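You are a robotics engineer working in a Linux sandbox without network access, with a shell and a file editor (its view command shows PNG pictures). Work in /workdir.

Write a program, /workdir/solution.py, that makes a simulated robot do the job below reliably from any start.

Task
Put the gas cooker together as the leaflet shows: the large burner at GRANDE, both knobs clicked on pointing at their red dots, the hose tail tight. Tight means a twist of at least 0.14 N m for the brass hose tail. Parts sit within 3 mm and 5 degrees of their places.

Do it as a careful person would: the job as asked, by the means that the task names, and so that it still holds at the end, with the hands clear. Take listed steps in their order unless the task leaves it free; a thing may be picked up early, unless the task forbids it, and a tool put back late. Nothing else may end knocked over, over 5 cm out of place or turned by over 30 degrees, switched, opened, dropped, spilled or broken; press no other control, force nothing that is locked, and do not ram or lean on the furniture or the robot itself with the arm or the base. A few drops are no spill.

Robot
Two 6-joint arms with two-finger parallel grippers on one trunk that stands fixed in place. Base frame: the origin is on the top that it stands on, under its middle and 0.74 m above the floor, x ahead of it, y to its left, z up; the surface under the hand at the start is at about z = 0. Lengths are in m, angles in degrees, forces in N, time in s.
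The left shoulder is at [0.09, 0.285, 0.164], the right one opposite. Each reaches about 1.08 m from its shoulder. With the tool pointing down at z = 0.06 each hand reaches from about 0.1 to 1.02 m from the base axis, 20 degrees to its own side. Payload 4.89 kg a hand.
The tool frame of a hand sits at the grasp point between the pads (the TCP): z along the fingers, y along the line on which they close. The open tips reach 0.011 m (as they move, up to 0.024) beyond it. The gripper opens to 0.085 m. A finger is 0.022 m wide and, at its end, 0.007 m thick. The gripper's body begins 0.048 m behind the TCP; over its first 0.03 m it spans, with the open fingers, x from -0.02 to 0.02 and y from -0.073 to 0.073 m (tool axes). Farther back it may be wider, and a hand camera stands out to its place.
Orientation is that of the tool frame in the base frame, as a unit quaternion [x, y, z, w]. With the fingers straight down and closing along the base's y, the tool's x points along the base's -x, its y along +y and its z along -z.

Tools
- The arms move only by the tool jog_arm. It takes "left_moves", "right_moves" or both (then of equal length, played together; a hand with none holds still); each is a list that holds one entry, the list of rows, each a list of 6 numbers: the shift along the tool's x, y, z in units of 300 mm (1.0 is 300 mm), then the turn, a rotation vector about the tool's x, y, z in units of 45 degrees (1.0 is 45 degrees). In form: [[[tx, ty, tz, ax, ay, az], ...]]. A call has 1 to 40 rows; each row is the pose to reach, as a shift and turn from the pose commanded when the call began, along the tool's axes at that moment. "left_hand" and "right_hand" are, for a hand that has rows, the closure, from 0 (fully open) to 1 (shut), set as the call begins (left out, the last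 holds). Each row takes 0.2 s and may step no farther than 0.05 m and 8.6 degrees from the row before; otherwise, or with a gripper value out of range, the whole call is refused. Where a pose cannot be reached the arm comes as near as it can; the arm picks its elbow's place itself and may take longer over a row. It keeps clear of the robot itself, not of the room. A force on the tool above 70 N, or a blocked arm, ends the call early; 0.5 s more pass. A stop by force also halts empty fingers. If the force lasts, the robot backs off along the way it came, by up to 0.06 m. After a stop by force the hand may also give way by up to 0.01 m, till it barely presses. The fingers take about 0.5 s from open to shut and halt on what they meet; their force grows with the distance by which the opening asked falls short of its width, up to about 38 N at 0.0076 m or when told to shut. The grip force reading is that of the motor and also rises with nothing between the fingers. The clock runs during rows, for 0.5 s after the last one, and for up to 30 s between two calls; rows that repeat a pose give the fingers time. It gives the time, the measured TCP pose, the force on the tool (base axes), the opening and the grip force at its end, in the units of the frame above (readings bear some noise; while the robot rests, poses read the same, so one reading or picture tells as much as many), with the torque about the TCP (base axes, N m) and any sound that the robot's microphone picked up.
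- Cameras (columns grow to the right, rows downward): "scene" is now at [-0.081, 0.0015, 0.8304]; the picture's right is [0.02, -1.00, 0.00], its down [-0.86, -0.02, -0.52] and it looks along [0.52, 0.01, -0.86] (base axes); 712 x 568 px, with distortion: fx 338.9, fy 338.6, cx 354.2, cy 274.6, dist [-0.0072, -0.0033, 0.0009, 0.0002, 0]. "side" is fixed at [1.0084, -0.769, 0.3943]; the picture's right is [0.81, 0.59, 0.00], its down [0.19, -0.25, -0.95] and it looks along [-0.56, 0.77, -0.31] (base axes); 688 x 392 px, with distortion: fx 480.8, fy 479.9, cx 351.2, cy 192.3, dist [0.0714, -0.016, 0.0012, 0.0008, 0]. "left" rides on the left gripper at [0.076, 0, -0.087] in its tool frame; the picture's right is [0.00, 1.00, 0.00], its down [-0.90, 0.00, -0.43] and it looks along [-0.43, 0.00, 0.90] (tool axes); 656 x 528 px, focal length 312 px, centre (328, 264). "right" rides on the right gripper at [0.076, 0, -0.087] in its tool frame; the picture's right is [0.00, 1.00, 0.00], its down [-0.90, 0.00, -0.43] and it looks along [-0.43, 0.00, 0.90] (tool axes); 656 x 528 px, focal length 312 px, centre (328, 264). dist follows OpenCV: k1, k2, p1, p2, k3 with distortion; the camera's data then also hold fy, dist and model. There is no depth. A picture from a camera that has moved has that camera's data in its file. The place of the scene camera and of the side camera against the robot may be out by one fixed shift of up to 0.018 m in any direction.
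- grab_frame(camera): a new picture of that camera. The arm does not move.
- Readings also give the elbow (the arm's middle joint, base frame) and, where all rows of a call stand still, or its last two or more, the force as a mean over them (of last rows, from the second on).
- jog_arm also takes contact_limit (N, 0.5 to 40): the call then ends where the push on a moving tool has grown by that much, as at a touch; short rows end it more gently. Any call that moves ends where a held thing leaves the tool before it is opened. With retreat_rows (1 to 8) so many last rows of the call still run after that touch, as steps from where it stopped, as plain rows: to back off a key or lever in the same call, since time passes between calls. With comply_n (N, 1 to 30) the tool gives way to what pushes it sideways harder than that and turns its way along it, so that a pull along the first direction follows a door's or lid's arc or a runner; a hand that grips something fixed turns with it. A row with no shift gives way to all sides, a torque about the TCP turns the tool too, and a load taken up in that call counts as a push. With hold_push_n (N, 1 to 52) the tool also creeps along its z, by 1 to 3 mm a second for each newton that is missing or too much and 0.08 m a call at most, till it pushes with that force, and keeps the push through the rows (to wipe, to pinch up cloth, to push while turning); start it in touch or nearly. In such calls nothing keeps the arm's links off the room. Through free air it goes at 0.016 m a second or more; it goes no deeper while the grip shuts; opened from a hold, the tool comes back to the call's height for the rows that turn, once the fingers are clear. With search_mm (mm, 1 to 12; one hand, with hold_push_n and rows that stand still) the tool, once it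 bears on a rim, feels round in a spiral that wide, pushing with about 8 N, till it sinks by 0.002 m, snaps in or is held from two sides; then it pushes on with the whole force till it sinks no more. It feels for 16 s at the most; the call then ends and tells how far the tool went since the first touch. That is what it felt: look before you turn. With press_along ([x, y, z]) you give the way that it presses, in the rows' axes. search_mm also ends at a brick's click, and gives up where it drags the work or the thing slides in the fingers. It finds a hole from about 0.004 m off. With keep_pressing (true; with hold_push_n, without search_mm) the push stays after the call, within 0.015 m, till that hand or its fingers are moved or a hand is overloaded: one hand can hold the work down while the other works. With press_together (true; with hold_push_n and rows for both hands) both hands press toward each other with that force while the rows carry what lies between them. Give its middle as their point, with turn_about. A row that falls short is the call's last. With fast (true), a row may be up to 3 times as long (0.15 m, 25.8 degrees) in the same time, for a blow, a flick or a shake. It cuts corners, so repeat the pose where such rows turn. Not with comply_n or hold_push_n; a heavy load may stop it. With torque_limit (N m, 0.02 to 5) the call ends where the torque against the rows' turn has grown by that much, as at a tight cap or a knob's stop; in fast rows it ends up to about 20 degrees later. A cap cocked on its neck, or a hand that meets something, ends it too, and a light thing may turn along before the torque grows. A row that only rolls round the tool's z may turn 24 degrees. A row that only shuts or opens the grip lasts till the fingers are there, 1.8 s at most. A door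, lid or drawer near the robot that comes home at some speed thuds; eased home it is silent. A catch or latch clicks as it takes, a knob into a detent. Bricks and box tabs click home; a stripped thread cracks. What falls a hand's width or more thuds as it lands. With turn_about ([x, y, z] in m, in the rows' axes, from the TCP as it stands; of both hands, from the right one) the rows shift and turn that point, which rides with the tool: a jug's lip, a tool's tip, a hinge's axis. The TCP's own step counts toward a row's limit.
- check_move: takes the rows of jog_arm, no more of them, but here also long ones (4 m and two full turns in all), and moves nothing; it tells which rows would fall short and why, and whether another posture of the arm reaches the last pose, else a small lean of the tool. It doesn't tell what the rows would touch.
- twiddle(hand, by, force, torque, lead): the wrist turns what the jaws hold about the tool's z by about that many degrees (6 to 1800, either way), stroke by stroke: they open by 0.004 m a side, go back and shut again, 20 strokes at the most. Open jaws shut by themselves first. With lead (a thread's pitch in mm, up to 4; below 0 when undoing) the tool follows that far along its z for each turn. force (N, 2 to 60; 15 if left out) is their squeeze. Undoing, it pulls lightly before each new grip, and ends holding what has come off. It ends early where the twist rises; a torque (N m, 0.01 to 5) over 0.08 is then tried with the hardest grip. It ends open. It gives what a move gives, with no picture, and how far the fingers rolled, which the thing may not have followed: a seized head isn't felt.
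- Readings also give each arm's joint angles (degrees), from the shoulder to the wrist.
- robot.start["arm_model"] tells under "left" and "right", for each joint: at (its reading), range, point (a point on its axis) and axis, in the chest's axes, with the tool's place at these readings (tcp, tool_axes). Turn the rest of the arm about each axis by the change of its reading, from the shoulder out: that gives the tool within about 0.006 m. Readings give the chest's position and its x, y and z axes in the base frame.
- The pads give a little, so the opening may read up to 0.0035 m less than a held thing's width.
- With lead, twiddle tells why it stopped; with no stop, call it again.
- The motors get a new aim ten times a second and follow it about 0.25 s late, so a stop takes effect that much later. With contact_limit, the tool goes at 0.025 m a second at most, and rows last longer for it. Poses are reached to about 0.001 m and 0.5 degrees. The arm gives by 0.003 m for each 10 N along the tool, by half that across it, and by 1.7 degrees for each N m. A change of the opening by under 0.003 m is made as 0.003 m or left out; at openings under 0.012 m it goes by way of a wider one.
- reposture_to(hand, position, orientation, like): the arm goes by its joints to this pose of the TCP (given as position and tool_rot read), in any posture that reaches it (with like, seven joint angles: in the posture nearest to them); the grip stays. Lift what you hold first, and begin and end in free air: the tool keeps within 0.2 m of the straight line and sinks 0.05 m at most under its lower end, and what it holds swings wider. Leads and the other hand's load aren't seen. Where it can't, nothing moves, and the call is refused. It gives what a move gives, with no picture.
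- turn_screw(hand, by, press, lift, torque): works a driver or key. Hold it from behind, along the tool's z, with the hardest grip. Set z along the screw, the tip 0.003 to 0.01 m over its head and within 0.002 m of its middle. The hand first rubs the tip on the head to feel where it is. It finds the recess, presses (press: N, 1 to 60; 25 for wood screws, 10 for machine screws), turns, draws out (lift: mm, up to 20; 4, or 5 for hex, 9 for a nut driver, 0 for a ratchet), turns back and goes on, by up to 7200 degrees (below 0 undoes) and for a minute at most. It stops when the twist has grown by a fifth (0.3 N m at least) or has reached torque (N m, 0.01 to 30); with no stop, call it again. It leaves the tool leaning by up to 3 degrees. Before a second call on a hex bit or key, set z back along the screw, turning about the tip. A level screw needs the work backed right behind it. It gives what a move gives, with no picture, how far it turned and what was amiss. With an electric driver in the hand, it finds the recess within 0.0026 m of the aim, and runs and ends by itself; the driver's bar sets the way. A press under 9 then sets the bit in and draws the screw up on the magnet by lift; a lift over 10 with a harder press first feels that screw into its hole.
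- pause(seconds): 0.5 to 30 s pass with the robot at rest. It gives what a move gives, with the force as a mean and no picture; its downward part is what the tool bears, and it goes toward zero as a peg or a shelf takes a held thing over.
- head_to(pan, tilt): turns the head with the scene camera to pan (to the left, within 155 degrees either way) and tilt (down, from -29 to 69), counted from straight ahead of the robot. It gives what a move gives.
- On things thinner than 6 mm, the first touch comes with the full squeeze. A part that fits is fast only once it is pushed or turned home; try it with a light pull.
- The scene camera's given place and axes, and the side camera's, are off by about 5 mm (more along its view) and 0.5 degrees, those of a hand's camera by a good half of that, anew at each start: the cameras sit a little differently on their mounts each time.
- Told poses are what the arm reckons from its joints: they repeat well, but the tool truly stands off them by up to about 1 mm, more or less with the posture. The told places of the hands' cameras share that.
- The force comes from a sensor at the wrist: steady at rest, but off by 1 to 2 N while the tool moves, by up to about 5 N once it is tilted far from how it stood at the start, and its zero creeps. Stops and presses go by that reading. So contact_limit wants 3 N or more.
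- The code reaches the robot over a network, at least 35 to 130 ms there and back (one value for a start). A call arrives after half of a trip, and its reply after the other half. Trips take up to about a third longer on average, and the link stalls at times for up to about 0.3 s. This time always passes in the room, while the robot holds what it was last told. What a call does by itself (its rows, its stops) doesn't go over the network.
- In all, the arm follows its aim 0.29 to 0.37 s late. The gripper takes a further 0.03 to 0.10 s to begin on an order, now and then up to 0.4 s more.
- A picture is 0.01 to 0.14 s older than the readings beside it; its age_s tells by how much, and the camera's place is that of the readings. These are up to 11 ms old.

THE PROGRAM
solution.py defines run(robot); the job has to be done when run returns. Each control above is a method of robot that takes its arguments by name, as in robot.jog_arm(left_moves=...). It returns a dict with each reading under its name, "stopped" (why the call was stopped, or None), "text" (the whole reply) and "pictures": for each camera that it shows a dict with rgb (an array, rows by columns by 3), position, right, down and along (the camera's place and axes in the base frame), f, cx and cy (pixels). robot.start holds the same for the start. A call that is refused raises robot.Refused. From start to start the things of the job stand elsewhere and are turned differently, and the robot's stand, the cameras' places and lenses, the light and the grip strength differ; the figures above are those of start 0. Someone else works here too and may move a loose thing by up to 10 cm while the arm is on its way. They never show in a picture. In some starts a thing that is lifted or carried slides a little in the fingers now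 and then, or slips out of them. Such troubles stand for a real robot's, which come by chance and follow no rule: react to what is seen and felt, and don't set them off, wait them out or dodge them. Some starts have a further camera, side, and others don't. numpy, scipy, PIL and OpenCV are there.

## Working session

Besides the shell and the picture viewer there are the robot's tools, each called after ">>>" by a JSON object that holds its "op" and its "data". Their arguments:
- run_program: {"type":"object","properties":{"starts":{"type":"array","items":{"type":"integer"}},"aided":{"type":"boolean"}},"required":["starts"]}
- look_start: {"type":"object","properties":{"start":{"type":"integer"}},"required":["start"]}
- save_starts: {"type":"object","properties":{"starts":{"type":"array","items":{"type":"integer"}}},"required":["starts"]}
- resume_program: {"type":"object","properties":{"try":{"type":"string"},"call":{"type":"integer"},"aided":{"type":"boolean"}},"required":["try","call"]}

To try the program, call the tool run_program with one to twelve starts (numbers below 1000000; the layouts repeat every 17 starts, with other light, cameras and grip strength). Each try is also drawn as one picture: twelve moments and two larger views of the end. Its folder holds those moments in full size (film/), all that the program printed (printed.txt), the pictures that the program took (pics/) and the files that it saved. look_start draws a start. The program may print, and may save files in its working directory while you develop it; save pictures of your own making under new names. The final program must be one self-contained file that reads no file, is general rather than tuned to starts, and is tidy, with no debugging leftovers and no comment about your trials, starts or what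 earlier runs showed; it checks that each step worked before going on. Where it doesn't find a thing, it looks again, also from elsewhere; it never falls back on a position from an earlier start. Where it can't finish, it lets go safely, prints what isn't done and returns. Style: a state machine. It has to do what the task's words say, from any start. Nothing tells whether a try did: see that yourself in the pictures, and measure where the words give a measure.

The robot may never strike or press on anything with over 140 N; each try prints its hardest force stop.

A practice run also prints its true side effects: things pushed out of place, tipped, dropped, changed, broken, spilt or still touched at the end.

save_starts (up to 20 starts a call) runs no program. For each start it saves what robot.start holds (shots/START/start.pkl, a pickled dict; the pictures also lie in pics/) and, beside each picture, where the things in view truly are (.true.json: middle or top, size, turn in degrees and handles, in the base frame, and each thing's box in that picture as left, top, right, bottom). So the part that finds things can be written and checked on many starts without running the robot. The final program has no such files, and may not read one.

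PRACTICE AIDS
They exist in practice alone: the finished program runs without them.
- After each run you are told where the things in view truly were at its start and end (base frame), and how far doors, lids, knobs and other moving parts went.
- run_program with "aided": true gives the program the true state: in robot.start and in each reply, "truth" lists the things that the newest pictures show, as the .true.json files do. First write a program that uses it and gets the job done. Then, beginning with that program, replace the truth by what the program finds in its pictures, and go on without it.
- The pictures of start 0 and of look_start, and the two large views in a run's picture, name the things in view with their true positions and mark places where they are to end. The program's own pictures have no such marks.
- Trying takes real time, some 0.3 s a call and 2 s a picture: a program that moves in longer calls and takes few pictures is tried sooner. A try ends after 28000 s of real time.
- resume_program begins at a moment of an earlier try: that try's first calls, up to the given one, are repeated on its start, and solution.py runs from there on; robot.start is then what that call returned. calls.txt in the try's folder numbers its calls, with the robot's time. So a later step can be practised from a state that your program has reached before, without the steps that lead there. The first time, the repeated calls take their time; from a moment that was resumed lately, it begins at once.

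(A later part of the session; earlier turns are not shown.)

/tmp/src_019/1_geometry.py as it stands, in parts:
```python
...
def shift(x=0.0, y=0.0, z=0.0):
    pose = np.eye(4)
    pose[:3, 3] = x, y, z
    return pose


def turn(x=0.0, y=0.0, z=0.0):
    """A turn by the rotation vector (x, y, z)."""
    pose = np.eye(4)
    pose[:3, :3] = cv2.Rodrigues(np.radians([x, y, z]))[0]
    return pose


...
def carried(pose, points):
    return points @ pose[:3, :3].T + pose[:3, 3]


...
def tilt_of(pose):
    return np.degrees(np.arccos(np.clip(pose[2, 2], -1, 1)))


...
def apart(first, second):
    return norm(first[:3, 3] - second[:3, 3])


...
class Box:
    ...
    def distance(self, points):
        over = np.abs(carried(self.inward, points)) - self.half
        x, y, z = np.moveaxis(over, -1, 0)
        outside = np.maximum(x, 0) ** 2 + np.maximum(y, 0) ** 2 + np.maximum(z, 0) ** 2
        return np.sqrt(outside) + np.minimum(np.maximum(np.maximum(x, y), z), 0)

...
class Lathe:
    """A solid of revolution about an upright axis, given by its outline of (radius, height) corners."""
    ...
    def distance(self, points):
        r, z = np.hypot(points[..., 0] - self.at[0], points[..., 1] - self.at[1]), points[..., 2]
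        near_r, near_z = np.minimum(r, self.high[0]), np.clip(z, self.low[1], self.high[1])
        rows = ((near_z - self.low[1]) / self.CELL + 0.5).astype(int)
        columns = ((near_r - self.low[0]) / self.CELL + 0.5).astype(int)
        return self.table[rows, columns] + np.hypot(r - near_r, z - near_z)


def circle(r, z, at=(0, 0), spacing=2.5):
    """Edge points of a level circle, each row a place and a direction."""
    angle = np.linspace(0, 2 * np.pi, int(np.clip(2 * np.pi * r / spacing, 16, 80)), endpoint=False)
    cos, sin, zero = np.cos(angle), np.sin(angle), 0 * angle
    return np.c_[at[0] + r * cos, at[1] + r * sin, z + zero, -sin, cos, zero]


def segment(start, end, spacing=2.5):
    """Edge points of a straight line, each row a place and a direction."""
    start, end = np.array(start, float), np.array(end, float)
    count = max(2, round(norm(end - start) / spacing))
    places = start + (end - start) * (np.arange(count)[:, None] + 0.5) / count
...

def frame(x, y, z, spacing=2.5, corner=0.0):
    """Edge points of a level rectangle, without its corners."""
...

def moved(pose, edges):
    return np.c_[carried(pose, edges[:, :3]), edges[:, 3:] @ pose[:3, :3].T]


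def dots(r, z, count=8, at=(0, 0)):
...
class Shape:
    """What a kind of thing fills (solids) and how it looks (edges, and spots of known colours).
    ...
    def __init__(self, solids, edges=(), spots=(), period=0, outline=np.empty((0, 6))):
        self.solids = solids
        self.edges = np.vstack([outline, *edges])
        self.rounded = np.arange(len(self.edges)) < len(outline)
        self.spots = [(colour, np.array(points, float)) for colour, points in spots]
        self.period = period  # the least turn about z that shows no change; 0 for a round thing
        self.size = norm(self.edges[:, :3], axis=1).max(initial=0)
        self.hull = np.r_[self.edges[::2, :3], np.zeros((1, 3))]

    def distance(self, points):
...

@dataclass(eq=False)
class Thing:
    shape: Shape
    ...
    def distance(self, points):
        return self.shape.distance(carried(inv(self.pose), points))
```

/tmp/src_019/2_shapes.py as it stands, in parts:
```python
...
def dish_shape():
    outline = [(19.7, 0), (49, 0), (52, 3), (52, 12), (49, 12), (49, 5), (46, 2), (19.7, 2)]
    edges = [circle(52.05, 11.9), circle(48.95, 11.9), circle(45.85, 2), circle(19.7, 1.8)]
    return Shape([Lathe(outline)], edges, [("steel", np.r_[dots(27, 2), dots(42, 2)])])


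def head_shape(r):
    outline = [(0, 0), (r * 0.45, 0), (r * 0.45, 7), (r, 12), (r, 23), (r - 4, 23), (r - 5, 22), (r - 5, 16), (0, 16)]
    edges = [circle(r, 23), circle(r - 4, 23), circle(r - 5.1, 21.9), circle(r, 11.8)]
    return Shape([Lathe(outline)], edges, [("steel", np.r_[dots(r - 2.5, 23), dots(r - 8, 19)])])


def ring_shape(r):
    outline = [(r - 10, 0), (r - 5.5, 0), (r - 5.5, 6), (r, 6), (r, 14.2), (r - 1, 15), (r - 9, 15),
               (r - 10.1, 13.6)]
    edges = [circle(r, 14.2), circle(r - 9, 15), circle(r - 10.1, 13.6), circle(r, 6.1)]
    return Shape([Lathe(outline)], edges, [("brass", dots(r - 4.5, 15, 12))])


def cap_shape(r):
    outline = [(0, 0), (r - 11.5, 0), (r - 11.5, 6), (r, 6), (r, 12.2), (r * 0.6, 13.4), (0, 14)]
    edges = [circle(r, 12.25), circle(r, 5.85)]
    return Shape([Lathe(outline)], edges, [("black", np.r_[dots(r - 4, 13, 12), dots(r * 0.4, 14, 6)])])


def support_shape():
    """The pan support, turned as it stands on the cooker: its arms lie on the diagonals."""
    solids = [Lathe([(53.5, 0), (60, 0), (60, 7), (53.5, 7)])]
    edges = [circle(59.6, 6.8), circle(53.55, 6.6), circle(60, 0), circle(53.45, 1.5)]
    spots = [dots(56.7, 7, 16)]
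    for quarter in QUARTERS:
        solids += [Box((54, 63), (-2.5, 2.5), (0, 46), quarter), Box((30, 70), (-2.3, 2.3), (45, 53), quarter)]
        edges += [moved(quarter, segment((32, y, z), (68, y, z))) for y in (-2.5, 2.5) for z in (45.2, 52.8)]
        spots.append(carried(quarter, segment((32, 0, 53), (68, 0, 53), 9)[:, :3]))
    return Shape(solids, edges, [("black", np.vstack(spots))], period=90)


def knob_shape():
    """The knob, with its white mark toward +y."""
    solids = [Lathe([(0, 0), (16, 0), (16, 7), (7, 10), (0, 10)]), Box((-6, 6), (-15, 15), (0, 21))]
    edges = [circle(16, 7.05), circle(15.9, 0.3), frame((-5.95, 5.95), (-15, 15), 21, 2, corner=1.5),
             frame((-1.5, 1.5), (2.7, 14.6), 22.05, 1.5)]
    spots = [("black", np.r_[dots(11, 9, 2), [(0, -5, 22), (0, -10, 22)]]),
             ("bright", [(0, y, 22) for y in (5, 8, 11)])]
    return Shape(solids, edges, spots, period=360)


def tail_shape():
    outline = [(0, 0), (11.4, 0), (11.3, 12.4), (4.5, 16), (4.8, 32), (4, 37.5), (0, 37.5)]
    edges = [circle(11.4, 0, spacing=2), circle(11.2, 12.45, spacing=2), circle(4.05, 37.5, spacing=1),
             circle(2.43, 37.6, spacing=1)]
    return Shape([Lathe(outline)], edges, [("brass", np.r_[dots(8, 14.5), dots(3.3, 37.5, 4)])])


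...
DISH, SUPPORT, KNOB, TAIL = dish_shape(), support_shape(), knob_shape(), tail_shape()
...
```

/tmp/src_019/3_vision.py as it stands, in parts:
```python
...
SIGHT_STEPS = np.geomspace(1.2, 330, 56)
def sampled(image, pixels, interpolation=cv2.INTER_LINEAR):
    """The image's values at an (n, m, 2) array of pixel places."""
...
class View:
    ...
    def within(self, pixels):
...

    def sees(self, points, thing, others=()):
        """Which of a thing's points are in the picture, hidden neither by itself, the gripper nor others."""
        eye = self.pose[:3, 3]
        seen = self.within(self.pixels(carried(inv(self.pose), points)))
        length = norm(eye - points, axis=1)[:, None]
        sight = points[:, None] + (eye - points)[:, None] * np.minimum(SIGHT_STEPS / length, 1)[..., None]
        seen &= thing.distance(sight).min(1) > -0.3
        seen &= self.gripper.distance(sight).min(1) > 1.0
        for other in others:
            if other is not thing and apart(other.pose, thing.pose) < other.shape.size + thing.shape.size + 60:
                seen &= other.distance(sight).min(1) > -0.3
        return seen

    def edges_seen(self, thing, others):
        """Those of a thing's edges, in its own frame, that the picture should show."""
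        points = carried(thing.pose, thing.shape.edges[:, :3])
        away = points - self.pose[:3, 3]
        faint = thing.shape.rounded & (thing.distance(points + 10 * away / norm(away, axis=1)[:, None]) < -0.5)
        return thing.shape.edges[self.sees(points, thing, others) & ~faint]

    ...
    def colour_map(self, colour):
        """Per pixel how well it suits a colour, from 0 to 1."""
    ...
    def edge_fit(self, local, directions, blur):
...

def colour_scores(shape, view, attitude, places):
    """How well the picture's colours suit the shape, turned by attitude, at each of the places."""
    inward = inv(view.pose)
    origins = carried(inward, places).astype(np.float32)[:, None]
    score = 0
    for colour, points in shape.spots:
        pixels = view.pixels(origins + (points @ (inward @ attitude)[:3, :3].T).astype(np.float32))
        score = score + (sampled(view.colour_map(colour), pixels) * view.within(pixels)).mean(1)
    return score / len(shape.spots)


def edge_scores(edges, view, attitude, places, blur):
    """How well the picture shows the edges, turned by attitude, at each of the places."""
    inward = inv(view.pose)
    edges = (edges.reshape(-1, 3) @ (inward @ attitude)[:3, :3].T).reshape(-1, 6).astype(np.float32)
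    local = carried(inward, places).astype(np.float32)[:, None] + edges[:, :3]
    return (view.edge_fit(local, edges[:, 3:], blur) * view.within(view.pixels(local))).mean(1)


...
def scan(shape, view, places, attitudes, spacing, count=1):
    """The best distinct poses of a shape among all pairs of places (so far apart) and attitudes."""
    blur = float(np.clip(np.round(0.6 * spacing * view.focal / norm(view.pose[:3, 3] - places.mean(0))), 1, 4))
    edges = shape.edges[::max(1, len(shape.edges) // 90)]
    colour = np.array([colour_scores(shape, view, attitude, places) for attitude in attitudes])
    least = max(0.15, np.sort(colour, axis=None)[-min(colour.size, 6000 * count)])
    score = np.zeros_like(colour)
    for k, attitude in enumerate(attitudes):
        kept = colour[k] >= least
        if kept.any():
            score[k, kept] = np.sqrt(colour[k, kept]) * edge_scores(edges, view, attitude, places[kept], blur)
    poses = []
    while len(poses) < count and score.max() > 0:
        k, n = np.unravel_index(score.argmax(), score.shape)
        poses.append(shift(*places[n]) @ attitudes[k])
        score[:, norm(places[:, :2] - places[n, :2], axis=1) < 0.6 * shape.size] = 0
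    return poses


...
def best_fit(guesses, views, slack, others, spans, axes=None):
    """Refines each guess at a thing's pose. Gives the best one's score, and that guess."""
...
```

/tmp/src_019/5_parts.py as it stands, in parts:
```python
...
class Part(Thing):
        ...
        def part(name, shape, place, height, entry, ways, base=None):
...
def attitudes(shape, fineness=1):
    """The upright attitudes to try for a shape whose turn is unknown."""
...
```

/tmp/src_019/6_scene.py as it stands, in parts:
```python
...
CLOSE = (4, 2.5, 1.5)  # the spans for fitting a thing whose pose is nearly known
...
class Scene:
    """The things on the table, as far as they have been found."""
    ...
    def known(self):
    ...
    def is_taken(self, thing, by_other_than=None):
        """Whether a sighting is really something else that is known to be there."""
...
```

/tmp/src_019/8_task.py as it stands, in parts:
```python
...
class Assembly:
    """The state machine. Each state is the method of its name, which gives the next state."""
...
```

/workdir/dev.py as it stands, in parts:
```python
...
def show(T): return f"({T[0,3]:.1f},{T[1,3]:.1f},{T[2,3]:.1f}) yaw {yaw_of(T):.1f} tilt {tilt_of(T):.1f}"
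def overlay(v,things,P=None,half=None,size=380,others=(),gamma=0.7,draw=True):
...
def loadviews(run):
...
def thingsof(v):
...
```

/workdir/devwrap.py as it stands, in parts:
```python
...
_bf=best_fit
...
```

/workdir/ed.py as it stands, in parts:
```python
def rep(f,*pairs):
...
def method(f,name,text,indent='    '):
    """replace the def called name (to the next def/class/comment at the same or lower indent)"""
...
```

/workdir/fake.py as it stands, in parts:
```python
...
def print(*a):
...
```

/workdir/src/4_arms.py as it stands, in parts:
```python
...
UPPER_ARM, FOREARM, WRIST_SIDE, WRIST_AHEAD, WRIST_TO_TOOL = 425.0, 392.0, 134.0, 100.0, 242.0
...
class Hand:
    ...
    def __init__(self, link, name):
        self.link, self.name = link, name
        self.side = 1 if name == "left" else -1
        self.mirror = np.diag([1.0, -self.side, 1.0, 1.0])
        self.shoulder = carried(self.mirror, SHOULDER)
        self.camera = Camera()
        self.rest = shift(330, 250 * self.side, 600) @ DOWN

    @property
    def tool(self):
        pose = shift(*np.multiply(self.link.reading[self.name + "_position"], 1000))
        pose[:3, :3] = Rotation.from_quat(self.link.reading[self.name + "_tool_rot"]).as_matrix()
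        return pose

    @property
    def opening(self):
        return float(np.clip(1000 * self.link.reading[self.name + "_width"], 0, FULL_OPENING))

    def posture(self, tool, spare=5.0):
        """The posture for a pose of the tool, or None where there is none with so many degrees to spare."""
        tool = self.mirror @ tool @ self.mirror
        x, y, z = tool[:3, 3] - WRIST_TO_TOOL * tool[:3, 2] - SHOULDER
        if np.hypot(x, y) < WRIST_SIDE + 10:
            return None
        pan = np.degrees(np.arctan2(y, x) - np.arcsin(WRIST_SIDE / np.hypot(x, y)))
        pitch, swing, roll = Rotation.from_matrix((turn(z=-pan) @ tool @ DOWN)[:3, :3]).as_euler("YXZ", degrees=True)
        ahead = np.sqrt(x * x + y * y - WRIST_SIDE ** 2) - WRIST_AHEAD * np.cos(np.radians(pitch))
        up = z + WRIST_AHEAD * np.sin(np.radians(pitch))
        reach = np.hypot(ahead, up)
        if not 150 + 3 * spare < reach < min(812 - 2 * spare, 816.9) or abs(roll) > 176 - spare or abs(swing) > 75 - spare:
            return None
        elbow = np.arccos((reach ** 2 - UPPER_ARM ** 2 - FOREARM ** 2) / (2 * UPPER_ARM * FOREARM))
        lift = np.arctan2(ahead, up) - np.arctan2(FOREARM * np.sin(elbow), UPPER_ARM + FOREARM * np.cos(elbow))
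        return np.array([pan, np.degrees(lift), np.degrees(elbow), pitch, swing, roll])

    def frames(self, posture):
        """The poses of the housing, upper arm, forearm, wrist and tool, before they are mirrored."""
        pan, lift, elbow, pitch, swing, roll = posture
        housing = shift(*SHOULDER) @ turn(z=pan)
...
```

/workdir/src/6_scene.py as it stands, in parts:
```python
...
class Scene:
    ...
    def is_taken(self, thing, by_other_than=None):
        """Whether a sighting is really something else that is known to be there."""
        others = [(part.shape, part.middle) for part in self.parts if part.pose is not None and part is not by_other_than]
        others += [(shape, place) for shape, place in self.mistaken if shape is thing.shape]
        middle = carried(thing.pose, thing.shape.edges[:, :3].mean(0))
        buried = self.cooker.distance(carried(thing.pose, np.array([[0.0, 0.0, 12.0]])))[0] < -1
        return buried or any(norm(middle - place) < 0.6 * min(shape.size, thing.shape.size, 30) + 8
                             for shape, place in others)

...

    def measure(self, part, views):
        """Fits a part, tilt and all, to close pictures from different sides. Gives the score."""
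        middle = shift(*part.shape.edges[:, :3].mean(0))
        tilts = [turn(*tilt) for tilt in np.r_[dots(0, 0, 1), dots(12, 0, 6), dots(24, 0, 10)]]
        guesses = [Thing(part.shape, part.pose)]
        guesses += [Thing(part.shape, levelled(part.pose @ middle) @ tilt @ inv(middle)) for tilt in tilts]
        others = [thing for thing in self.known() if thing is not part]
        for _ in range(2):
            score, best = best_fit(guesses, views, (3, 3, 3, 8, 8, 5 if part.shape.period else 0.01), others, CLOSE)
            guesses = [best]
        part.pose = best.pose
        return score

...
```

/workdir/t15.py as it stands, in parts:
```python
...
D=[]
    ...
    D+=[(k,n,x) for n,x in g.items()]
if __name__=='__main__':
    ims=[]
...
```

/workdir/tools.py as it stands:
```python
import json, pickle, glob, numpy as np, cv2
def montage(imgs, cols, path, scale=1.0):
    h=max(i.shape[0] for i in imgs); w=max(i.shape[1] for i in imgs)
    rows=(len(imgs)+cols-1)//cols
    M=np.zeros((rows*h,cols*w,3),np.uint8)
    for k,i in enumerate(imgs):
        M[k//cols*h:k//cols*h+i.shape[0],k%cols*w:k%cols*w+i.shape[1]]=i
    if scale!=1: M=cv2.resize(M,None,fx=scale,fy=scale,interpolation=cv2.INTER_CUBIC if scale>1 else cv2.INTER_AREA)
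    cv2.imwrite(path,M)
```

View /workdir/view/a.png

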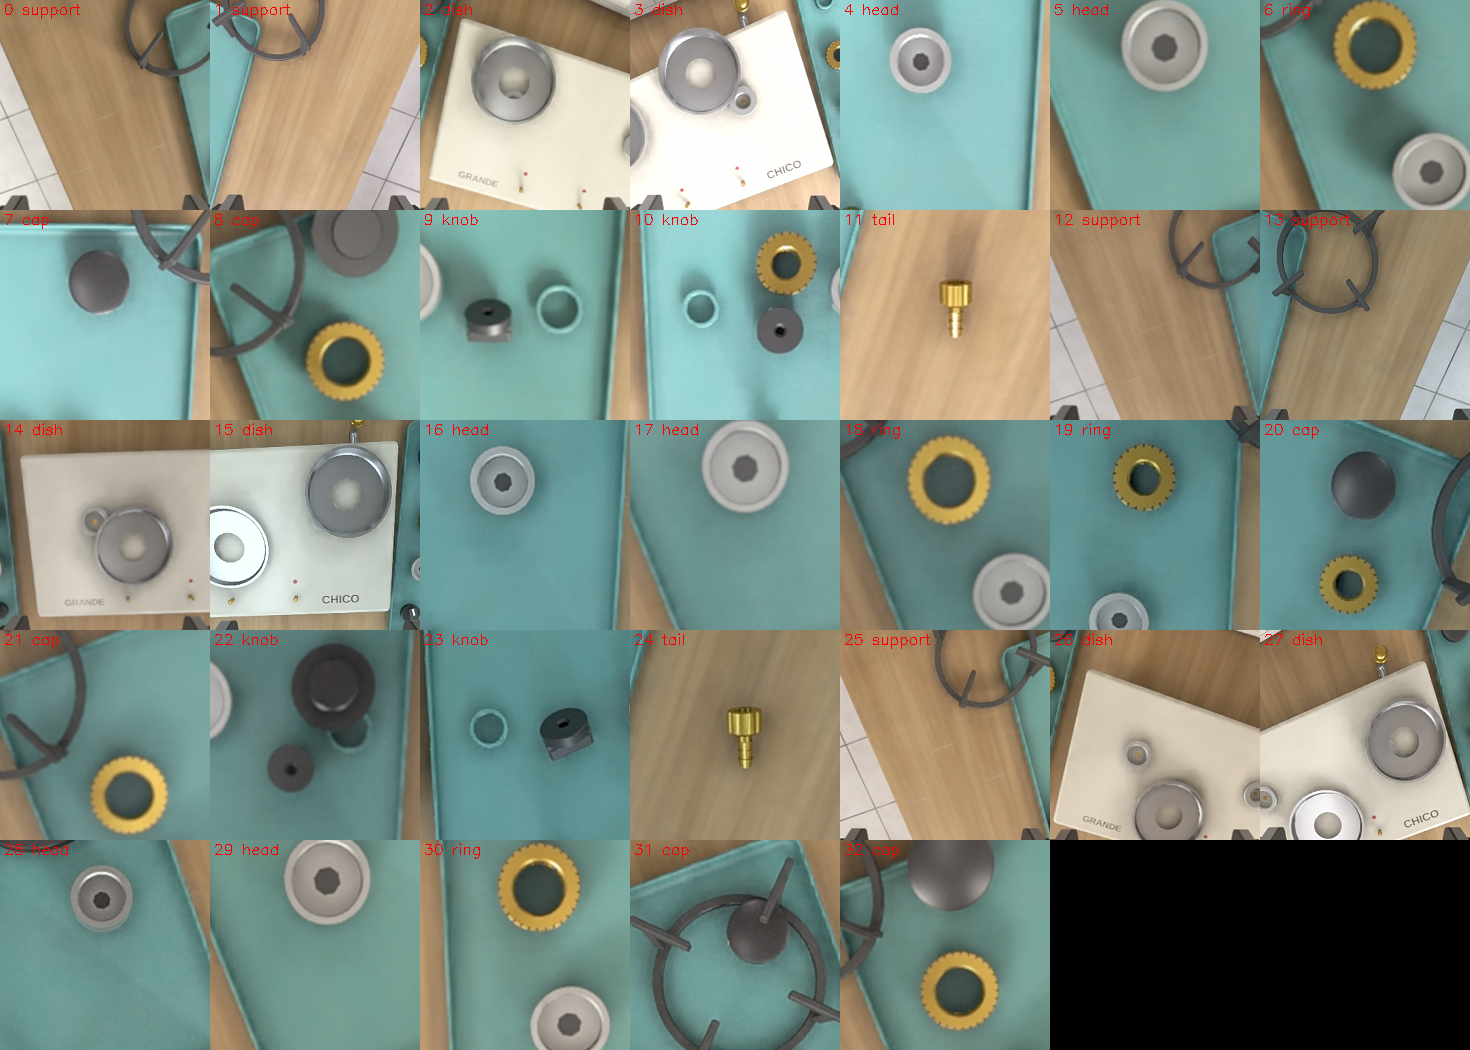

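```bash
cd /workdir && grep -h "^DROP" runs/020_start{9,11,15}/log.txt | awk '{printf "%d/%d ",$3,$4}'; echo; grep -h "out of reach, app" runs/020_start15/log.txt | cut -c130-600; python3 - <<'EOF'
from dev import *
s=pickle.load(open('shots/0/start.pkl','rb'))
for h in('right','left'):
    m=s['arm_model'][h]; J=m['joints'] if isinstance(m,dict) and 'joints' in m else m
    print([(j['at'],j['range']) for j in (J if isinstance(J,list) else J.values()) if isinstance(j,dict)])
class R: start=s
for h in Assembly(R).pilot.hands.values(): print(h.posture(h.tool))
EOF
python3 - <<'EOF'
exec(open('/workdir/t15.py').read().replace("__name__=='__main__'","0"))
ims=[]
for i,P,h in ((8,(340,-367,10),45),(9,(536,-335,12),30),(10,(539,280,12),30),(11,(494,495,8),32),(21,(499,-297,10),45)):
    ims.append(np.vstack([overlay(v,[],P=P,half=h,size=260,draw=False,gamma=0.55) for v in D[i][2][:2]]))
cv2.imwrite('view/a.png',np.hstack(ims))
EOF
```

```text
95/90 95/90 95/156 95/156 95/90 87/90 95/90 75/60 87/120 95/90 75/60 95/90 95/90 75/60 75/156 75/156 95/90 87/90 75/60 95/90 95/120 87/120 95/90 95/90 95/90 95/120 115/186 80/156 80/90 95/90 95/90 75/90 87/120 
hed as far as the arm can: row 6 (row 6: joint 4 at its end (1 is at the shoulder); short by 0.005 m and 0.0 degrees)']
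[]
[]
[ 25.37   3.2   85.75   0.1    0.05 -25.37]
[-12.35  15.76  81.91   0.     0.    12.47]
```

View /workdir/view/a.png

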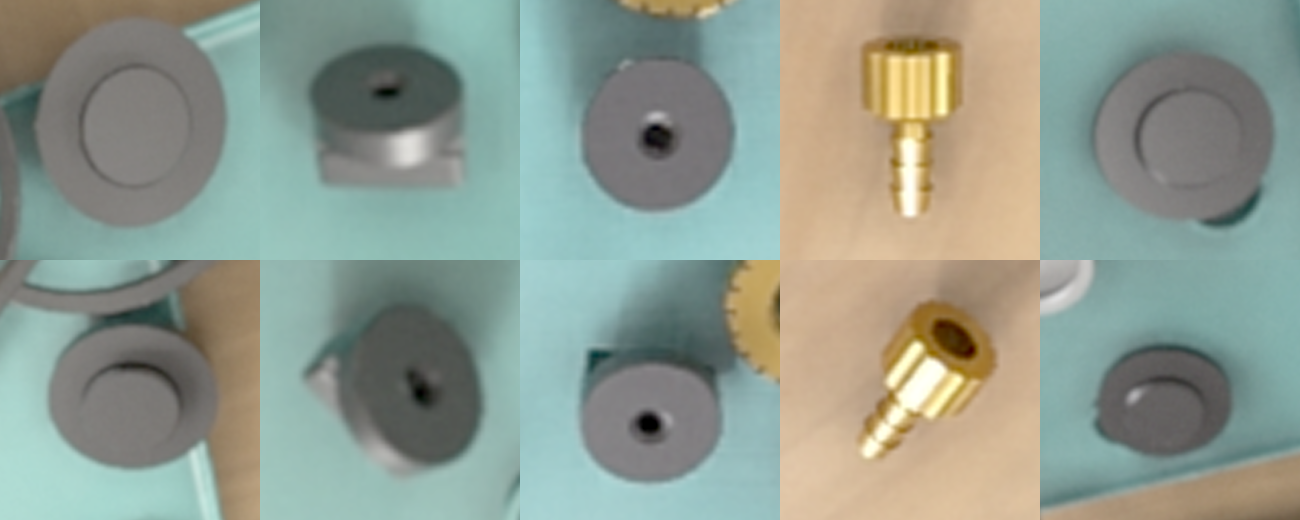

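```bash
cd /workdir && python3 - <<'EOF'
import pickle
s=pickle.load(open('shots/0/start.pkl','rb'))
for h in('right','left'):
    m=s['arm_model'][h]; print(h,m['at'],m['range'])
EOF
grep -h "^   #23[56] " runs/020_start15/log.txt | cut -c1-130; grep -c . runs/020_start15/calls.txt; grep -E "^ *23[56]" runs/020_start15/calls.txt | cut -c1-200
```

```text
right [25.39, 3.22, 0.0, 85.75, 88.89, 89.95, 25.39] [[-170.0, 170.0], [-95.0, 112.0], [0.0, 0.0], [2.0, 164.0], [-66.0, 273.0], [-170.0, 170.0], [-175.0, 175.0]]
left [-12.4, 15.74, 0.0, 81.9, 97.63, 90.0, -12.43] [[-170.0, 170.0], [-95.0, 112.0], [0.0, 0.0], [2.0, 164.0], [-66.0, 273.0], [-170.0, 170.0], [-175.0, 175.0]]
   #235 t517 jog l n11  [506.1 299.3 210.5] F [-1.7, 0.1, -0.5] Tz -0.02 w 12.1 pan -3.5 j7 -1.3 
   #236 t519 jog l n7  [507.2 297.7 124.2] F [-2.0, 0.3, -0.1] Tz -0.03 w 12.1 pan -3.2 j7 -0.8 ['left hand out of reach, approach
248
235 516.7 s jog_arm
236 518.8 s jog_arm
```

```bash
cd /workdir && python3 - <<'EOF'
from ed import *
rep('4_arms.py','''        lift = np.arctan2(ahead, up) - np.arctan2(FOREARM * np.sin(elbow), UPPER_ARM + FOREARM * np.cos(elbow))
        return np.array([pan, np.degrees(lift), np.degrees(elbow), pitch, swing, roll])
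''','''        lift = np.arctan2(ahead, up) - np.arctan2(FOREARM * np.sin(elbow), UPPER_ARM + FOREARM * np.cos(elbow))
        lift, elbow = np.degrees([lift, elbow])
        if not (-90 + spare < lift < 107 - spare and -61 + spare < lift + elbow - pitch < 268 - spare):
            return None
        return np.array([pan, lift, elbow, pitch, swing, roll])
''')
rep('1_geometry.py','''def moved(pose, edges):''','''def flanks(r, z, spacing=2.5):
    """Edge points of lines all round an upright cylinder, between two heights."""
    return np.vstack([segment((x, y, z[0]), (x, y, z[1]), spacing) for x, y, _ in dots(r, 0, int(7 * np.sqrt(r)))])


def moved(pose, edges):''',
'''        self.hull = np.r_[self.edges[::2, :3], np.zeros((1, 3))]
''','''        self.hull = self.edges[~self.rounded, :3][::2]
        self.middle = np.array([0, 0, self.edges[:, 2].max(initial=0) / 2])
''',
'''        return self.shape.distance(carried(inv(self.pose), points))
''','''        return self.shape.distance(carried(inv(self.pose), points))

    @property
    def middle(self):
        return carried(self.pose, self.shape.middle)
''')
rep('5_parts.py','''
    @property
    def middle(self):
        return carried(self.pose, self.shape.edges[:, :3].mean(0))
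''','')
open('src/5_parts.py','a').write('''

def tumbles(shape, tilts):
    """Attitudes of a shape between two tilts, each with its middle over the origin and its lowest point at z = 0."""
    spacing, poses = np.clip(np.degrees(11 / shape.size), 10, 15), []
    for tilt in np.arange(*tilts, spacing):
        for x, y, _ in dots(tilt, 0, int(360 * np.sin(np.radians(tilt)) / spacing) + 1):
            for attitude in attitudes(shape, 0.35):
                pose = turn(x, y) @ attitude @ shift(*-shape.middle)
                poses.append(shift(z=-carried(pose, shape.hull)[:, 2].min()) @ pose)
    return poses
''')
rep('2_shapes.py',
'''circle(45.85, 2), circle(19.7, 1.8)]
    return Shape([Lathe(outline)], edges, [("steel", np.r_[dots(27, 2), dots(42, 2)])])''',
'''circle(45.85, 2), circle(19.7, 1.8), circle(49, 0, spacing=6)]
    return Shape([Lathe(outline)], edges, [("steel", np.vstack([dots(r, z) for r in (27, 42) for z in (0, 2)]))])''',
'''circle(r - 5.1, 21.9), circle(r, 11.8)]
    return Shape([Lathe(outline)], edges, [("steel", np.r_[dots(r - 2.5, 23), dots(r - 8, 19)])])''',
'''circle(r - 5.1, 21.9), circle(r, 11.8), circle(r * 0.45, 0)]
    spots = np.r_[dots(r - 2.5, 23), dots(r - 8, 19), dots(r - 3, 11), dots(r * 0.45, 3)]
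    return Shape([Lathe(outline)], edges, [("steel", spots)], outline=flanks(r, (13, 22), 4))''',
'''circle(r - 10.1, 13.6), circle(r, 6.1)]
    return Shape([Lathe(outline)], edges, [("brass", dots(r - 4.5, 15, 12))])''',
'''circle(r - 10.1, 13.6), circle(r, 6.1), circle(r - 5.5, 0), circle(r - 10, 0)]
    return Shape([Lathe(outline)], edges, [("brass", np.r_[dots(r - 4.5, 15, 12), dots(r - 2.5, 6), dots(r - 7.5, 0)])])''',
'''    outline = [(0, 0), (r - 11.5, 0), (r - 11.5, 6), (r, 6), (r, 12.2), (r * 0.6, 13.4), (0, 14)]
    edges = [circle(r, 12.25), circle(r, 5.85)]
    return Shape([Lathe(outline)], edges, [("black", np.r_[dots(r - 4, 13, 12), dots(r * 0.4, 14, 6)])])''',
'''    outline = [(0, 0), (r - 12, 0), (r - 12, 6), (r, 6), (r, 12.2), (r * 0.6, 13.4), (0, 14)]
    edges = [circle(r, 12.25), circle(r, 5.85), circle(r - 12, 0)]
    spots = np.r_[dots(r - 4, 13, 12), dots(r * 0.4, 14, 6), dots(r - 4, 6, 12), dots(r * 0.3, 0, 6)]
    return Shape([Lathe(outline)], edges, [("black", spots)])''',
'''    spots = [dots(56.7, 7, 16)]''','''    spots = [dots(56.7, 7, 16), dots(56.7, 0, 16)]''',
'''        spots.append(carried(quarter, segment((32, 0, 53), (68, 0, 53), 9)[:, :3]))''',
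'''        spots += [carried(quarter, segment((32, 0, z), (68, 0, z), 9)[:, :3]) for z in (45, 53)]''',
'''    edges = [circle(16, 7.05), circle(15.9, 0.3), frame((-5.95, 5.95), (-15, 15), 21, 2, corner=1.5),
             frame((-1.5, 1.5), (2.7, 14.6), 22.05, 1.5)]
    spots = [("black", np.r_[dots(11, 9, 2), [(0, -5, 22), (0, -10, 22)]]),
             ("bright", [(0, y, 22) for y in (5, 8, 11)])]
    return Shape(solids, edges, spots, period=360)''',
'''    edges = [circle(16, 7.05), circle(15.9, 0.3), frame((-5.95, 5.95), (-15, 15), 21, 2, corner=1.5),
             frame((-1.5, 1.5), (2.7, 14.6), 22.05, 1.5), circle(3.6, 0)]
    edges += [segment((x, y, 11), (x, y, 20)) for x in (-5.8, 5.8) for y in (-14.8, 14.8)]
    spots = [("black", np.r_[dots(11, 9, 2), [(0, -5, 22), (0, -10, 22)], dots(11, 0, 6), dots(6, 16, 2)]),
             ("bright", [(0, y, 22) for y in (5, 8, 11)])]
    return Shape(solids, edges, spots, period=360, outline=flanks(16, (1, 6)))''',
'''             circle(2.43, 37.6, spacing=1)]
    return Shape([Lathe(outline)], edges, [("brass", np.r_[dots(8, 14.5), dots(3.3, 37.5, 4)])])''',
'''             circle(2.43, 37.6, spacing=1), circle(6, 0)]
    spots = np.r_[dots(8, 14.5), dots(3.3, 37.5, 4), dots(11.4, 6), dots(4.6, 22, 6), dots(4.8, 31, 6)]
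    return Shape([Lathe(outline)], edges, [("brass", spots)], outline=np.r_[flanks(11.3, (1, 12)), flanks(4.5, (19, 35))])''')
method('3_vision.py','sees','''
    def sees(self, points, thing, others=()):
        """Which of a thing's points are in the picture, hidden neither by itself, the gripper nor others."""
        lines = sight_lines(points, self.pose[:3, 3])
        seen = self.within(self.pixels(carried(inv(self.pose), points))) & (self.gripper.distance(lines).min(1) > 1)
        for other in {thing, *others}:
            if apart(other.pose, thing.pose) < other.shape.size + thing.shape.size + 60:
                seen &= other.distance(lines).min(1) > -0.3
        return seen
''')
method('3_vision.py','edges_seen','''
    def edges_seen(self, thing, others):
        """Those of a thing's edges, in its own frame, that the picture should show."""
        edges = thing.shape.edges[showing(thing, self.pose[:3, 3])]
        return edges[self.sees(carried(thing.pose, edges[:, :3]), thing, others)]
''')
rep('3_vision.py','''@dataclass
class Camera:''','''def sight_lines(points, eye, steps=SIGHT_STEPS):
    """For each point a row of points on the way from it to an eye."""
    length = norm(eye - points, axis=1)[:, None]
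    return points[:, None] + (eye - points)[:, None] * np.minimum(steps / length, 1)[..., None]


def showing(thing, eye):
    """Which edges can show to an eye: none that points at it, and a rounded one only against the background."""
    shape, eye = thing.shape, carried(inv(thing.pose), eye)
    points, directions = shape.edges[:, :3], shape.edges[:, 3:]
    shown = np.abs(((eye - points) * directions).sum(1)) < 0.9 * norm(eye - points, axis=1)
    behind = sight_lines(points[shape.rounded], eye, np.array([-1.5, -3, -6, -10]))
    shown[shape.rounded] &= shape.distance(behind).min(1) > -0.3
    return shown


def features(thing, eye):
    """A few of the edges and spots that a thing turns toward an eye."""
    def facing(rows):
        return rows[thing.distance(sight_lines(rows[:, :3], eye, SIGHT_STEPS[:45:2])).min(1) > -0.3]

    edges = thing.shape.edges[showing(thing, eye)]
    spots = [(colour, facing(carried(thing.pose, points))) for colour, points in thing.shape.spots]
    return facing(moved(thing.pose, edges[::max(1, len(edges) // 110)])), [spot for spot in spots if len(spot[1])]


@dataclass
class Camera:''')
method('3_vision.py','colour_scores','''
def colour_scores(spots, view, places):
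    """How well the picture's colours suit the spots, shifted to each of the places."""
    inward = inv(view.pose)
    origins = carried(inward, places).astype(np.float32)[:, None]
    score = np.zeros(len(places), np.float32)
    for colour, points in spots:
        pixels = view.pixels(origins + (points @ inward[:3, :3].T).astype(np.float32))
        score += (sampled(view.colour_map(colour), pixels) * view.within(pixels)).mean(1) / len(spots)
    return score
''',indent='')
method('3_vision.py','edge_scores','''
def edge_scores(edges, view, places, blur):
    """How well the picture shows the edges, shifted to each of the places."""
    inward = inv(view.pose)
    edges = (edges.reshape(-1, 3) @ inward[:3, :3].T).reshape(-1, 6).astype(np.float32)
    local = carried(inward, places).astype(np.float32)[:, None] + edges[:, :3]
    return (view.edge_fit(local, edges[:, 3:], blur) * view.within(view.pixels(local))).mean(1)
''',indent='')
rep('3_vision.py','''    blur = float(np.clip(np.round(0.6 * spacing * view.focal / norm(view.pose[:3, 3] - places.mean(0))), 1, 4))
    edges = shape.edges[::max(1, len(shape.edges) // 90)]
    colour = np.array([colour_scores(shape, view, attitude, places) for attitude in attitudes])
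''','''    eye = view.pose[:3, 3] - places.mean(0)
    blur = float(np.clip(np.round(0.6 * spacing * view.focal / norm(eye)), 1, 4))
    looks = [features(Thing(shape, attitude), eye) for attitude in attitudes]
    colour = np.array([colour_scores(spots, view, places) for _, spots in looks])
''','''    for k, attitude in enumerate(attitudes):
        kept''','''    for k, (edges, _) in enumerate(looks):
        kept''','edge_scores(edges, view, attitude, places[kept], blur)','edge_scores(edges, view, places[kept], blur)')
rep('6_scene.py','''        middle = carried(thing.pose, thing.shape.edges[:, :3].mean(0))
        buried = self.cooker.distance(carried(thing.pose, np.array([[0.0, 0.0, 12.0]])))[0] < -1
        return buried or any(norm(middle - place)''','''        buried = self.cooker.distance(thing.middle[None])[0] < -1
        return buried or any(norm(thing.middle - place)''',
'''        middle = shift(*part.shape.edges[:, :3].mean(0))
''','''        middle = shift(*part.shape.middle)
''','''    def measure(self, part, views):''','''    def find_tumbled(self, part, views, middle):
        """Finds a part near a point, in any attitude and maybe on top of others. Tells whether it is there."""
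        shape, others = part.shape, [thing for thing in self.known() if thing is not part]
        places = self.places(middle, 170, np.clip(shape.size / 10, 3, 5))
        guesses = [Thing(shape, pose) for tilt in range(0, 180, 30) for pose in
                   scan(shape, views[0], np.r_[places, places + (0, 0, 16)], tumbles(shape, (tilt, tilt + 31)), 4, 4)]
        slack = (5, 5, 5, 10, 10, 15 if shape.period else 0.01)
        fits = [best_fit([guess], views, slack, others, (8, 5, 3, 1.5)) for guess in guesses if not self.is_taken(guess, part)]
        score, best = max(fits, key=lambda fit: fit[0], default=(0, None))
        if score > 0.3:
            part.pose = best.pose
        return score > 0.3

    def measure(self, part, views):''')
EOF
cat > t16.py <<'EOF'
exec(open('/workdir/t15.py').read().replace("__name__=='__main__'","0"))
import dev
v=loadviews('019_start0'); D.append((0,"the large burner's drip dish",[v[24],v[23]]))
def scene_of(v):
    th=thingsof(v); s=Scene(); s.cooker.pose,s.leaflet.pose=th['cooker'].pose,th['leaflet'].pose; s.trays[-1].pose,s.trays[1].pose=th['trayR'].pose,th['trayL'].pose
    for p in s.parts: p.pose=th[p.name].pose if p.name in th else None
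    return s
FITS=[]; _bf=dev.best_fit
def bf(*a,**k):
    r=_bf(*a,**k); FITS.append((r[0],r[1].pose)); return r
dev.best_fit=bf
try: RES=pickle.load(open('tumbled.pkl','rb'))
except: RES={}
def work(i):
    k,n,x=D[i]; s=scene_of(x[0]); p=[q for q in s.parts if q.name==n][0]
    mid=p.pose[:3,3] if p.pose is not None else np.array([510,-180,0.])
    for kk,nn,_ in D[:i]:
        for q in s.parts:
            if kk==k and q.name==nn: q.pose=RES.get((k,nn))
    FITS.clear(); t0=time.time(); ok=s.find_tumbled(p,x,mid); F=sorted(FITS,key=lambda f:-f[0]); b=F[0][1]
    rest=[f for f in F if norm(f[1][:3,2]-b[:3,2])>0.3 or apart(f[1],b)>6]
    print(i,n.split()[-1],f'{F[0][0]:.2f}',carried(b,p.shape.middle).round(),f't{tilt_of(b):.0f} low{carried(b,p.shape.hull)[:,2].min():.0f} x{len(F)-len(rest)}','| next',[f'{f[0]:.2f}/t{tilt_of(f[1]):.0f}/d{apart(f[1],b):.0f}/low{carried(f[1],p.shape.hull)[:,2].min():.0f}' for f in rest[:2]],f'{time.time()-t0:.0f}s',flush=True)
    return (k,n),b
if __name__=='__main__':
    import multiprocessing as mp; cv2.setNumThreads(1)
    idx=list(map(int,sys.argv[1:])) or range(len(D))
    with mp.Pool(2) as pool: RES.update(pool.map(work,idx,1))
    pickle.dump(RES,open('tumbled.pkl','wb'))
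EOF
OMP_NUM_THREADS=1 OPENBLAS_NUM_THREADS=1 timeout 560 python3 t16.py | sort -n
```

```text
0 support 0.65 [ 327. -461.   35.] t8 low0 x1 | next ['0.05/t149/d70/low-2', '0.04/t142/d89/low-2'] 47s
1 support 0.54 [299. 426.  33.] t6 low1 x1 | next ['0.09/t28/d20/low-1', '0.05/t118/d72/low3'] 45s
2 dish 0.69 [ 439. -120.   77.] t8 low65 x1 | next ['0.56/t162/d4/low48', '0.51/t154/d13/low50'] 6s
3 dish 0.73 [ 439. -120.   78.] t8 low66 x1 | next ['0.66/t8/d147/low64', '0.49/t168/d8/low58'] 8s
4 head 0.80 [512. 333.  16.] t0 low4 x1 | next ['0.66/t26/d11/low8', '0.64/t165/d39/low15'] 5s
5 head 0.73 [ 507. -391.   18.] t12 low4 x2 | next ['0.61/t158/d34/low9', '0.60/t164/d37/low13'] 5s
6 ring 0.82 [ 417. -401.   11.] t2 low3 x2 | next ['0.60/t178/d21/low9', '0.46/t177/d25/low13'] 6s
7 cap 0.70 [359. 345.  11.] t15 low3 x2 | next ['0.56/t179/d17/low10', '0.54/t167/d18/low6'] 6s
8 cap 0.71 [ 339. -367.   11.] t11 low2 x2 | next ['0.60/t167/d18/low5', '0.60/t167/d18/low5'] 6s
9 knob 0.40 [ 530. -336.   10.] t159 low-3 x2 | next ['0.34/t41/d12/low-1', '0.34/t41/d12/low-1'] 21s
10 knob 0.68 [540. 280.  15.] t179 low4 x3 | next ['0.54/t147/d3/low1', '0.25/t26/d65/low1'] 22s
11 tail 0.30 [494. 495.  10.] t105 low1 x1 | next ['0.16/t9/d16/low0', '0.11/t24/d10/low2'] 4s
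12 support 0.64 [ 327. -468.   34.] t8 low-0 x1 | next ['0.05/t26/d21/low0', '0.04/t127/d81/low2'] 46s
13 support 0.68 [346. 450.  34.] t7 low0 x1 | next ['0.06/t29/d16/low-7', '0.04/t156/d100/low14'] 45s
14 dish 0.57 [489. -56.  76.] t5 low65 x1 | next ['0.52/t52/d122/low46', '0.45/t172/d13/low64'] 7s
15 dish 0.78 [488. -55.  77.] t5 low66 x2 | next ['0.68/t173/d5/low58', '0.68/t7/d164/low66'] 7s
16 head 0.76 [514. 335.  15.] t1 low4 x2 | next ['0.66/t178/d35/low15', '0.56/t154/d38/low11'] 5s
17 head 0.67 [ 507. -389.   20.] t16 low5 x2 | next ['0.63/t164/d35/low13', '0.60/t165/d35/low13'] 4s
18 ring 0.84 [ 424. -406.   11.] t3 low3 x2 | next ['0.59/t176/d20/low8', '0.50/t177/d24/low12'] 5s
19 ring 0.79 [421. 352.  12.] t2 low4 x2 | next ['0.53/t173/d21/low9', '0.44/t176/d25/low13'] 5s
20 cap 0.74 [357. 340.  11.] t2 low4 x2 | next ['0.59/t177/d18/low10', '0.59/t177/d18/low10'] 6s
21 cap 0.61 [ 502. -295.   10.] t15 low0 x2 | next ['0.51/t169/d19/low5', '0.51/t169/d19/low5'] 6s
22 knob 0.67 [ 552. -325.   16.] t173 low5 x2 | next ['0.45/t155/d2/low1', '0.45/t139/d4/low1'] 22s
23 knob 0.60 [531. 278.  15.] t125 low4 x1 | next ['0.28/t56/d73/low-0', '0.28/t140/d10/low7'] 22s
24 tail 0.47 [500. 497.  10.] t104 low1 x2 | next ['0.17/t78/d157/low-4', '0.13/t124/d141/low-2'] 4s
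25 support 0.64 [ 317. -446.   34.] t7 low0 x1 | next ['0.09/t22/d15/low-2', '0.03/t119/d66/low1'] 44s
26 dish 0.70 [559.  13.  78.] t8 low65 x1 | next ['0.66/t163/d5/low50', '0.51/t19/d0/low56'] 7s
27 dish 0.78 [558.  13.  79.] t8 low66 x1 | next ['0.70/t7/d156/low66', '0.69/t62/d120/low12'] 6s
28 head 0.78 [515. 406.  16.] t0 low4 x2 | next ['0.72/t22/d8/low2', '0.62/t37/d12/low3'] 5s
29 head 0.78 [ 504. -338.   15.] t0 low3 x2 | next ['0.68/t180/d35/low15', '0.61/t158/d35/low6'] 5s
30 ring 0.82 [ 414. -360.   12.] t3 low3 x2 | next ['0.60/t178/d20/low9', '0.52/t173/d23/low10'] 5s
31 cap 0.67 [378. 416.   8.] t7 low0 x2 | next ['0.53/t168/d21/low6', '0.52/t172/d20/low7'] 6s
32 cap 0.20 [ 338. -339.   29.] t28 low15 x1 | next ['0.19/t119/d147/low4', '0.19/t123/d155/low4'] 6s
33 dish 0.69 [ 545. -242.   29.] t29 low-0 x2 | next ['0.58/t147/d5/low-10', '0.39/t110/d60/low18'] 5s
```

```bash
cd /workdir && cat > t17.py <<'EOF'
exec(open('/workdir/t16.py').read().replace("__name__=='__main__'","0"))
ims=[]
for i in (7,8,20,21,31,32):
    k,n,x=D[i]; s=scene_of(x[0]); p=[q for q in s.parts if q.name==n][0]; T=RES[(k,n)]
    if i==32: T=shift(333,-339,9)
    M=shift(*p.shape.middle); out=[]
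    for flip in (0,180):
        p.pose=T@M@shift(z=2)@turn(y=flip)@shift(z=-2)@inv(M)
        gs=[Thing(p.shape,p.pose@M@turn(*t)@inv(M)) for t in np.r_[dots(0,0,1),dots(12,0,6),dots(24,0,8)]]
        sc,b=best_fit(gs,x,(3,3,3,8,8,.01),(),CLOSE); sc,b=best_fit([b],x,(3,3,3,8,8,.01),(),CLOSE)
        per={}
        for v in x:
            E=v.edges_seen(b,()); L=moved(inv(v.pose)@b.pose,E)[None]; f=v.edge_fit(L[...,:3],L[...,3:],1.0)[0]
            for z,ff in zip(E[:,2],f): per.setdefault(z,[]).append(ff)
        out.append(f'{sc:.2f} t{tilt_of(b.pose):.0f} z{b.middle[2]:.0f} '+str({float(z):(len(f),round(float(np.mean(f)),2)) for z,f in per.items()}))
        if i in(8,21,32): ims.append(overlay(x[1],[b],size=230,gamma=.55))
    print(i,*out,sep='\n   ')
k,n,x=D[11]; ims+=[overlay(v,[Thing(TAIL,RES[(k,n)])],size=230,half=28) for v in x]
k,n,x=D[24]; ims+=[overlay(v,[Thing(TAIL,RES[(k,n)])],size=230,half=28) for v in x]
cv2.imwrite('view/a.png',np.vstack([np.hstack(ims[:6]),np.hstack(ims[6:])]))
EOF
python3 t17.py
```

```text
7
   0.70 t10 z10 {12.25: (156, 0.78), 5.85: (78, 0.72)}
   0.57 t168 z16 {12.25: (77, 0.72), 5.85: (156, 0.78), 0.0: (66, 0.1)}
8
   0.71 t12 z11 {12.25: (210, 0.78), 5.85: (96, 0.55)}
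   0.60 t168 z17 {12.25: (98, 0.54), 5.85: (210, 0.78), 0.0: (120, 0.33)}
20
   0.74 t0 z11 {12.25: (156, 0.73), 5.85: (75, 0.78)}
   0.59 t179 z16 {12.25: (75, 0.78), 5.85: (156, 0.73), 0.0: (66, 0.07)}
21
   0.61 t13 z11 {12.25: (210, 0.72), 5.85: (103, 0.68)}
   0.53 t164 z15 {12.25: (103, 0.68), 5.85: (210, 0.73), 0.0: (120, 0.33)}
31
   0.68 t5 z9 {12.25: (156, 0.6), 5.85: (76, 0.83)}
   0.53 t175 z15 {12.25: (76, 0.83), 5.85: (156, 0.61), 0.0: (66, 0.01)}
32
   0.44 t22 z16 {12.25: (210, 0.68), 5.85: (100, 0.52)}
   0.31 t158 z21 {12.25: (101, 0.51), 5.85: (210, 0.68), 0.0: (120, 0.08)}
```

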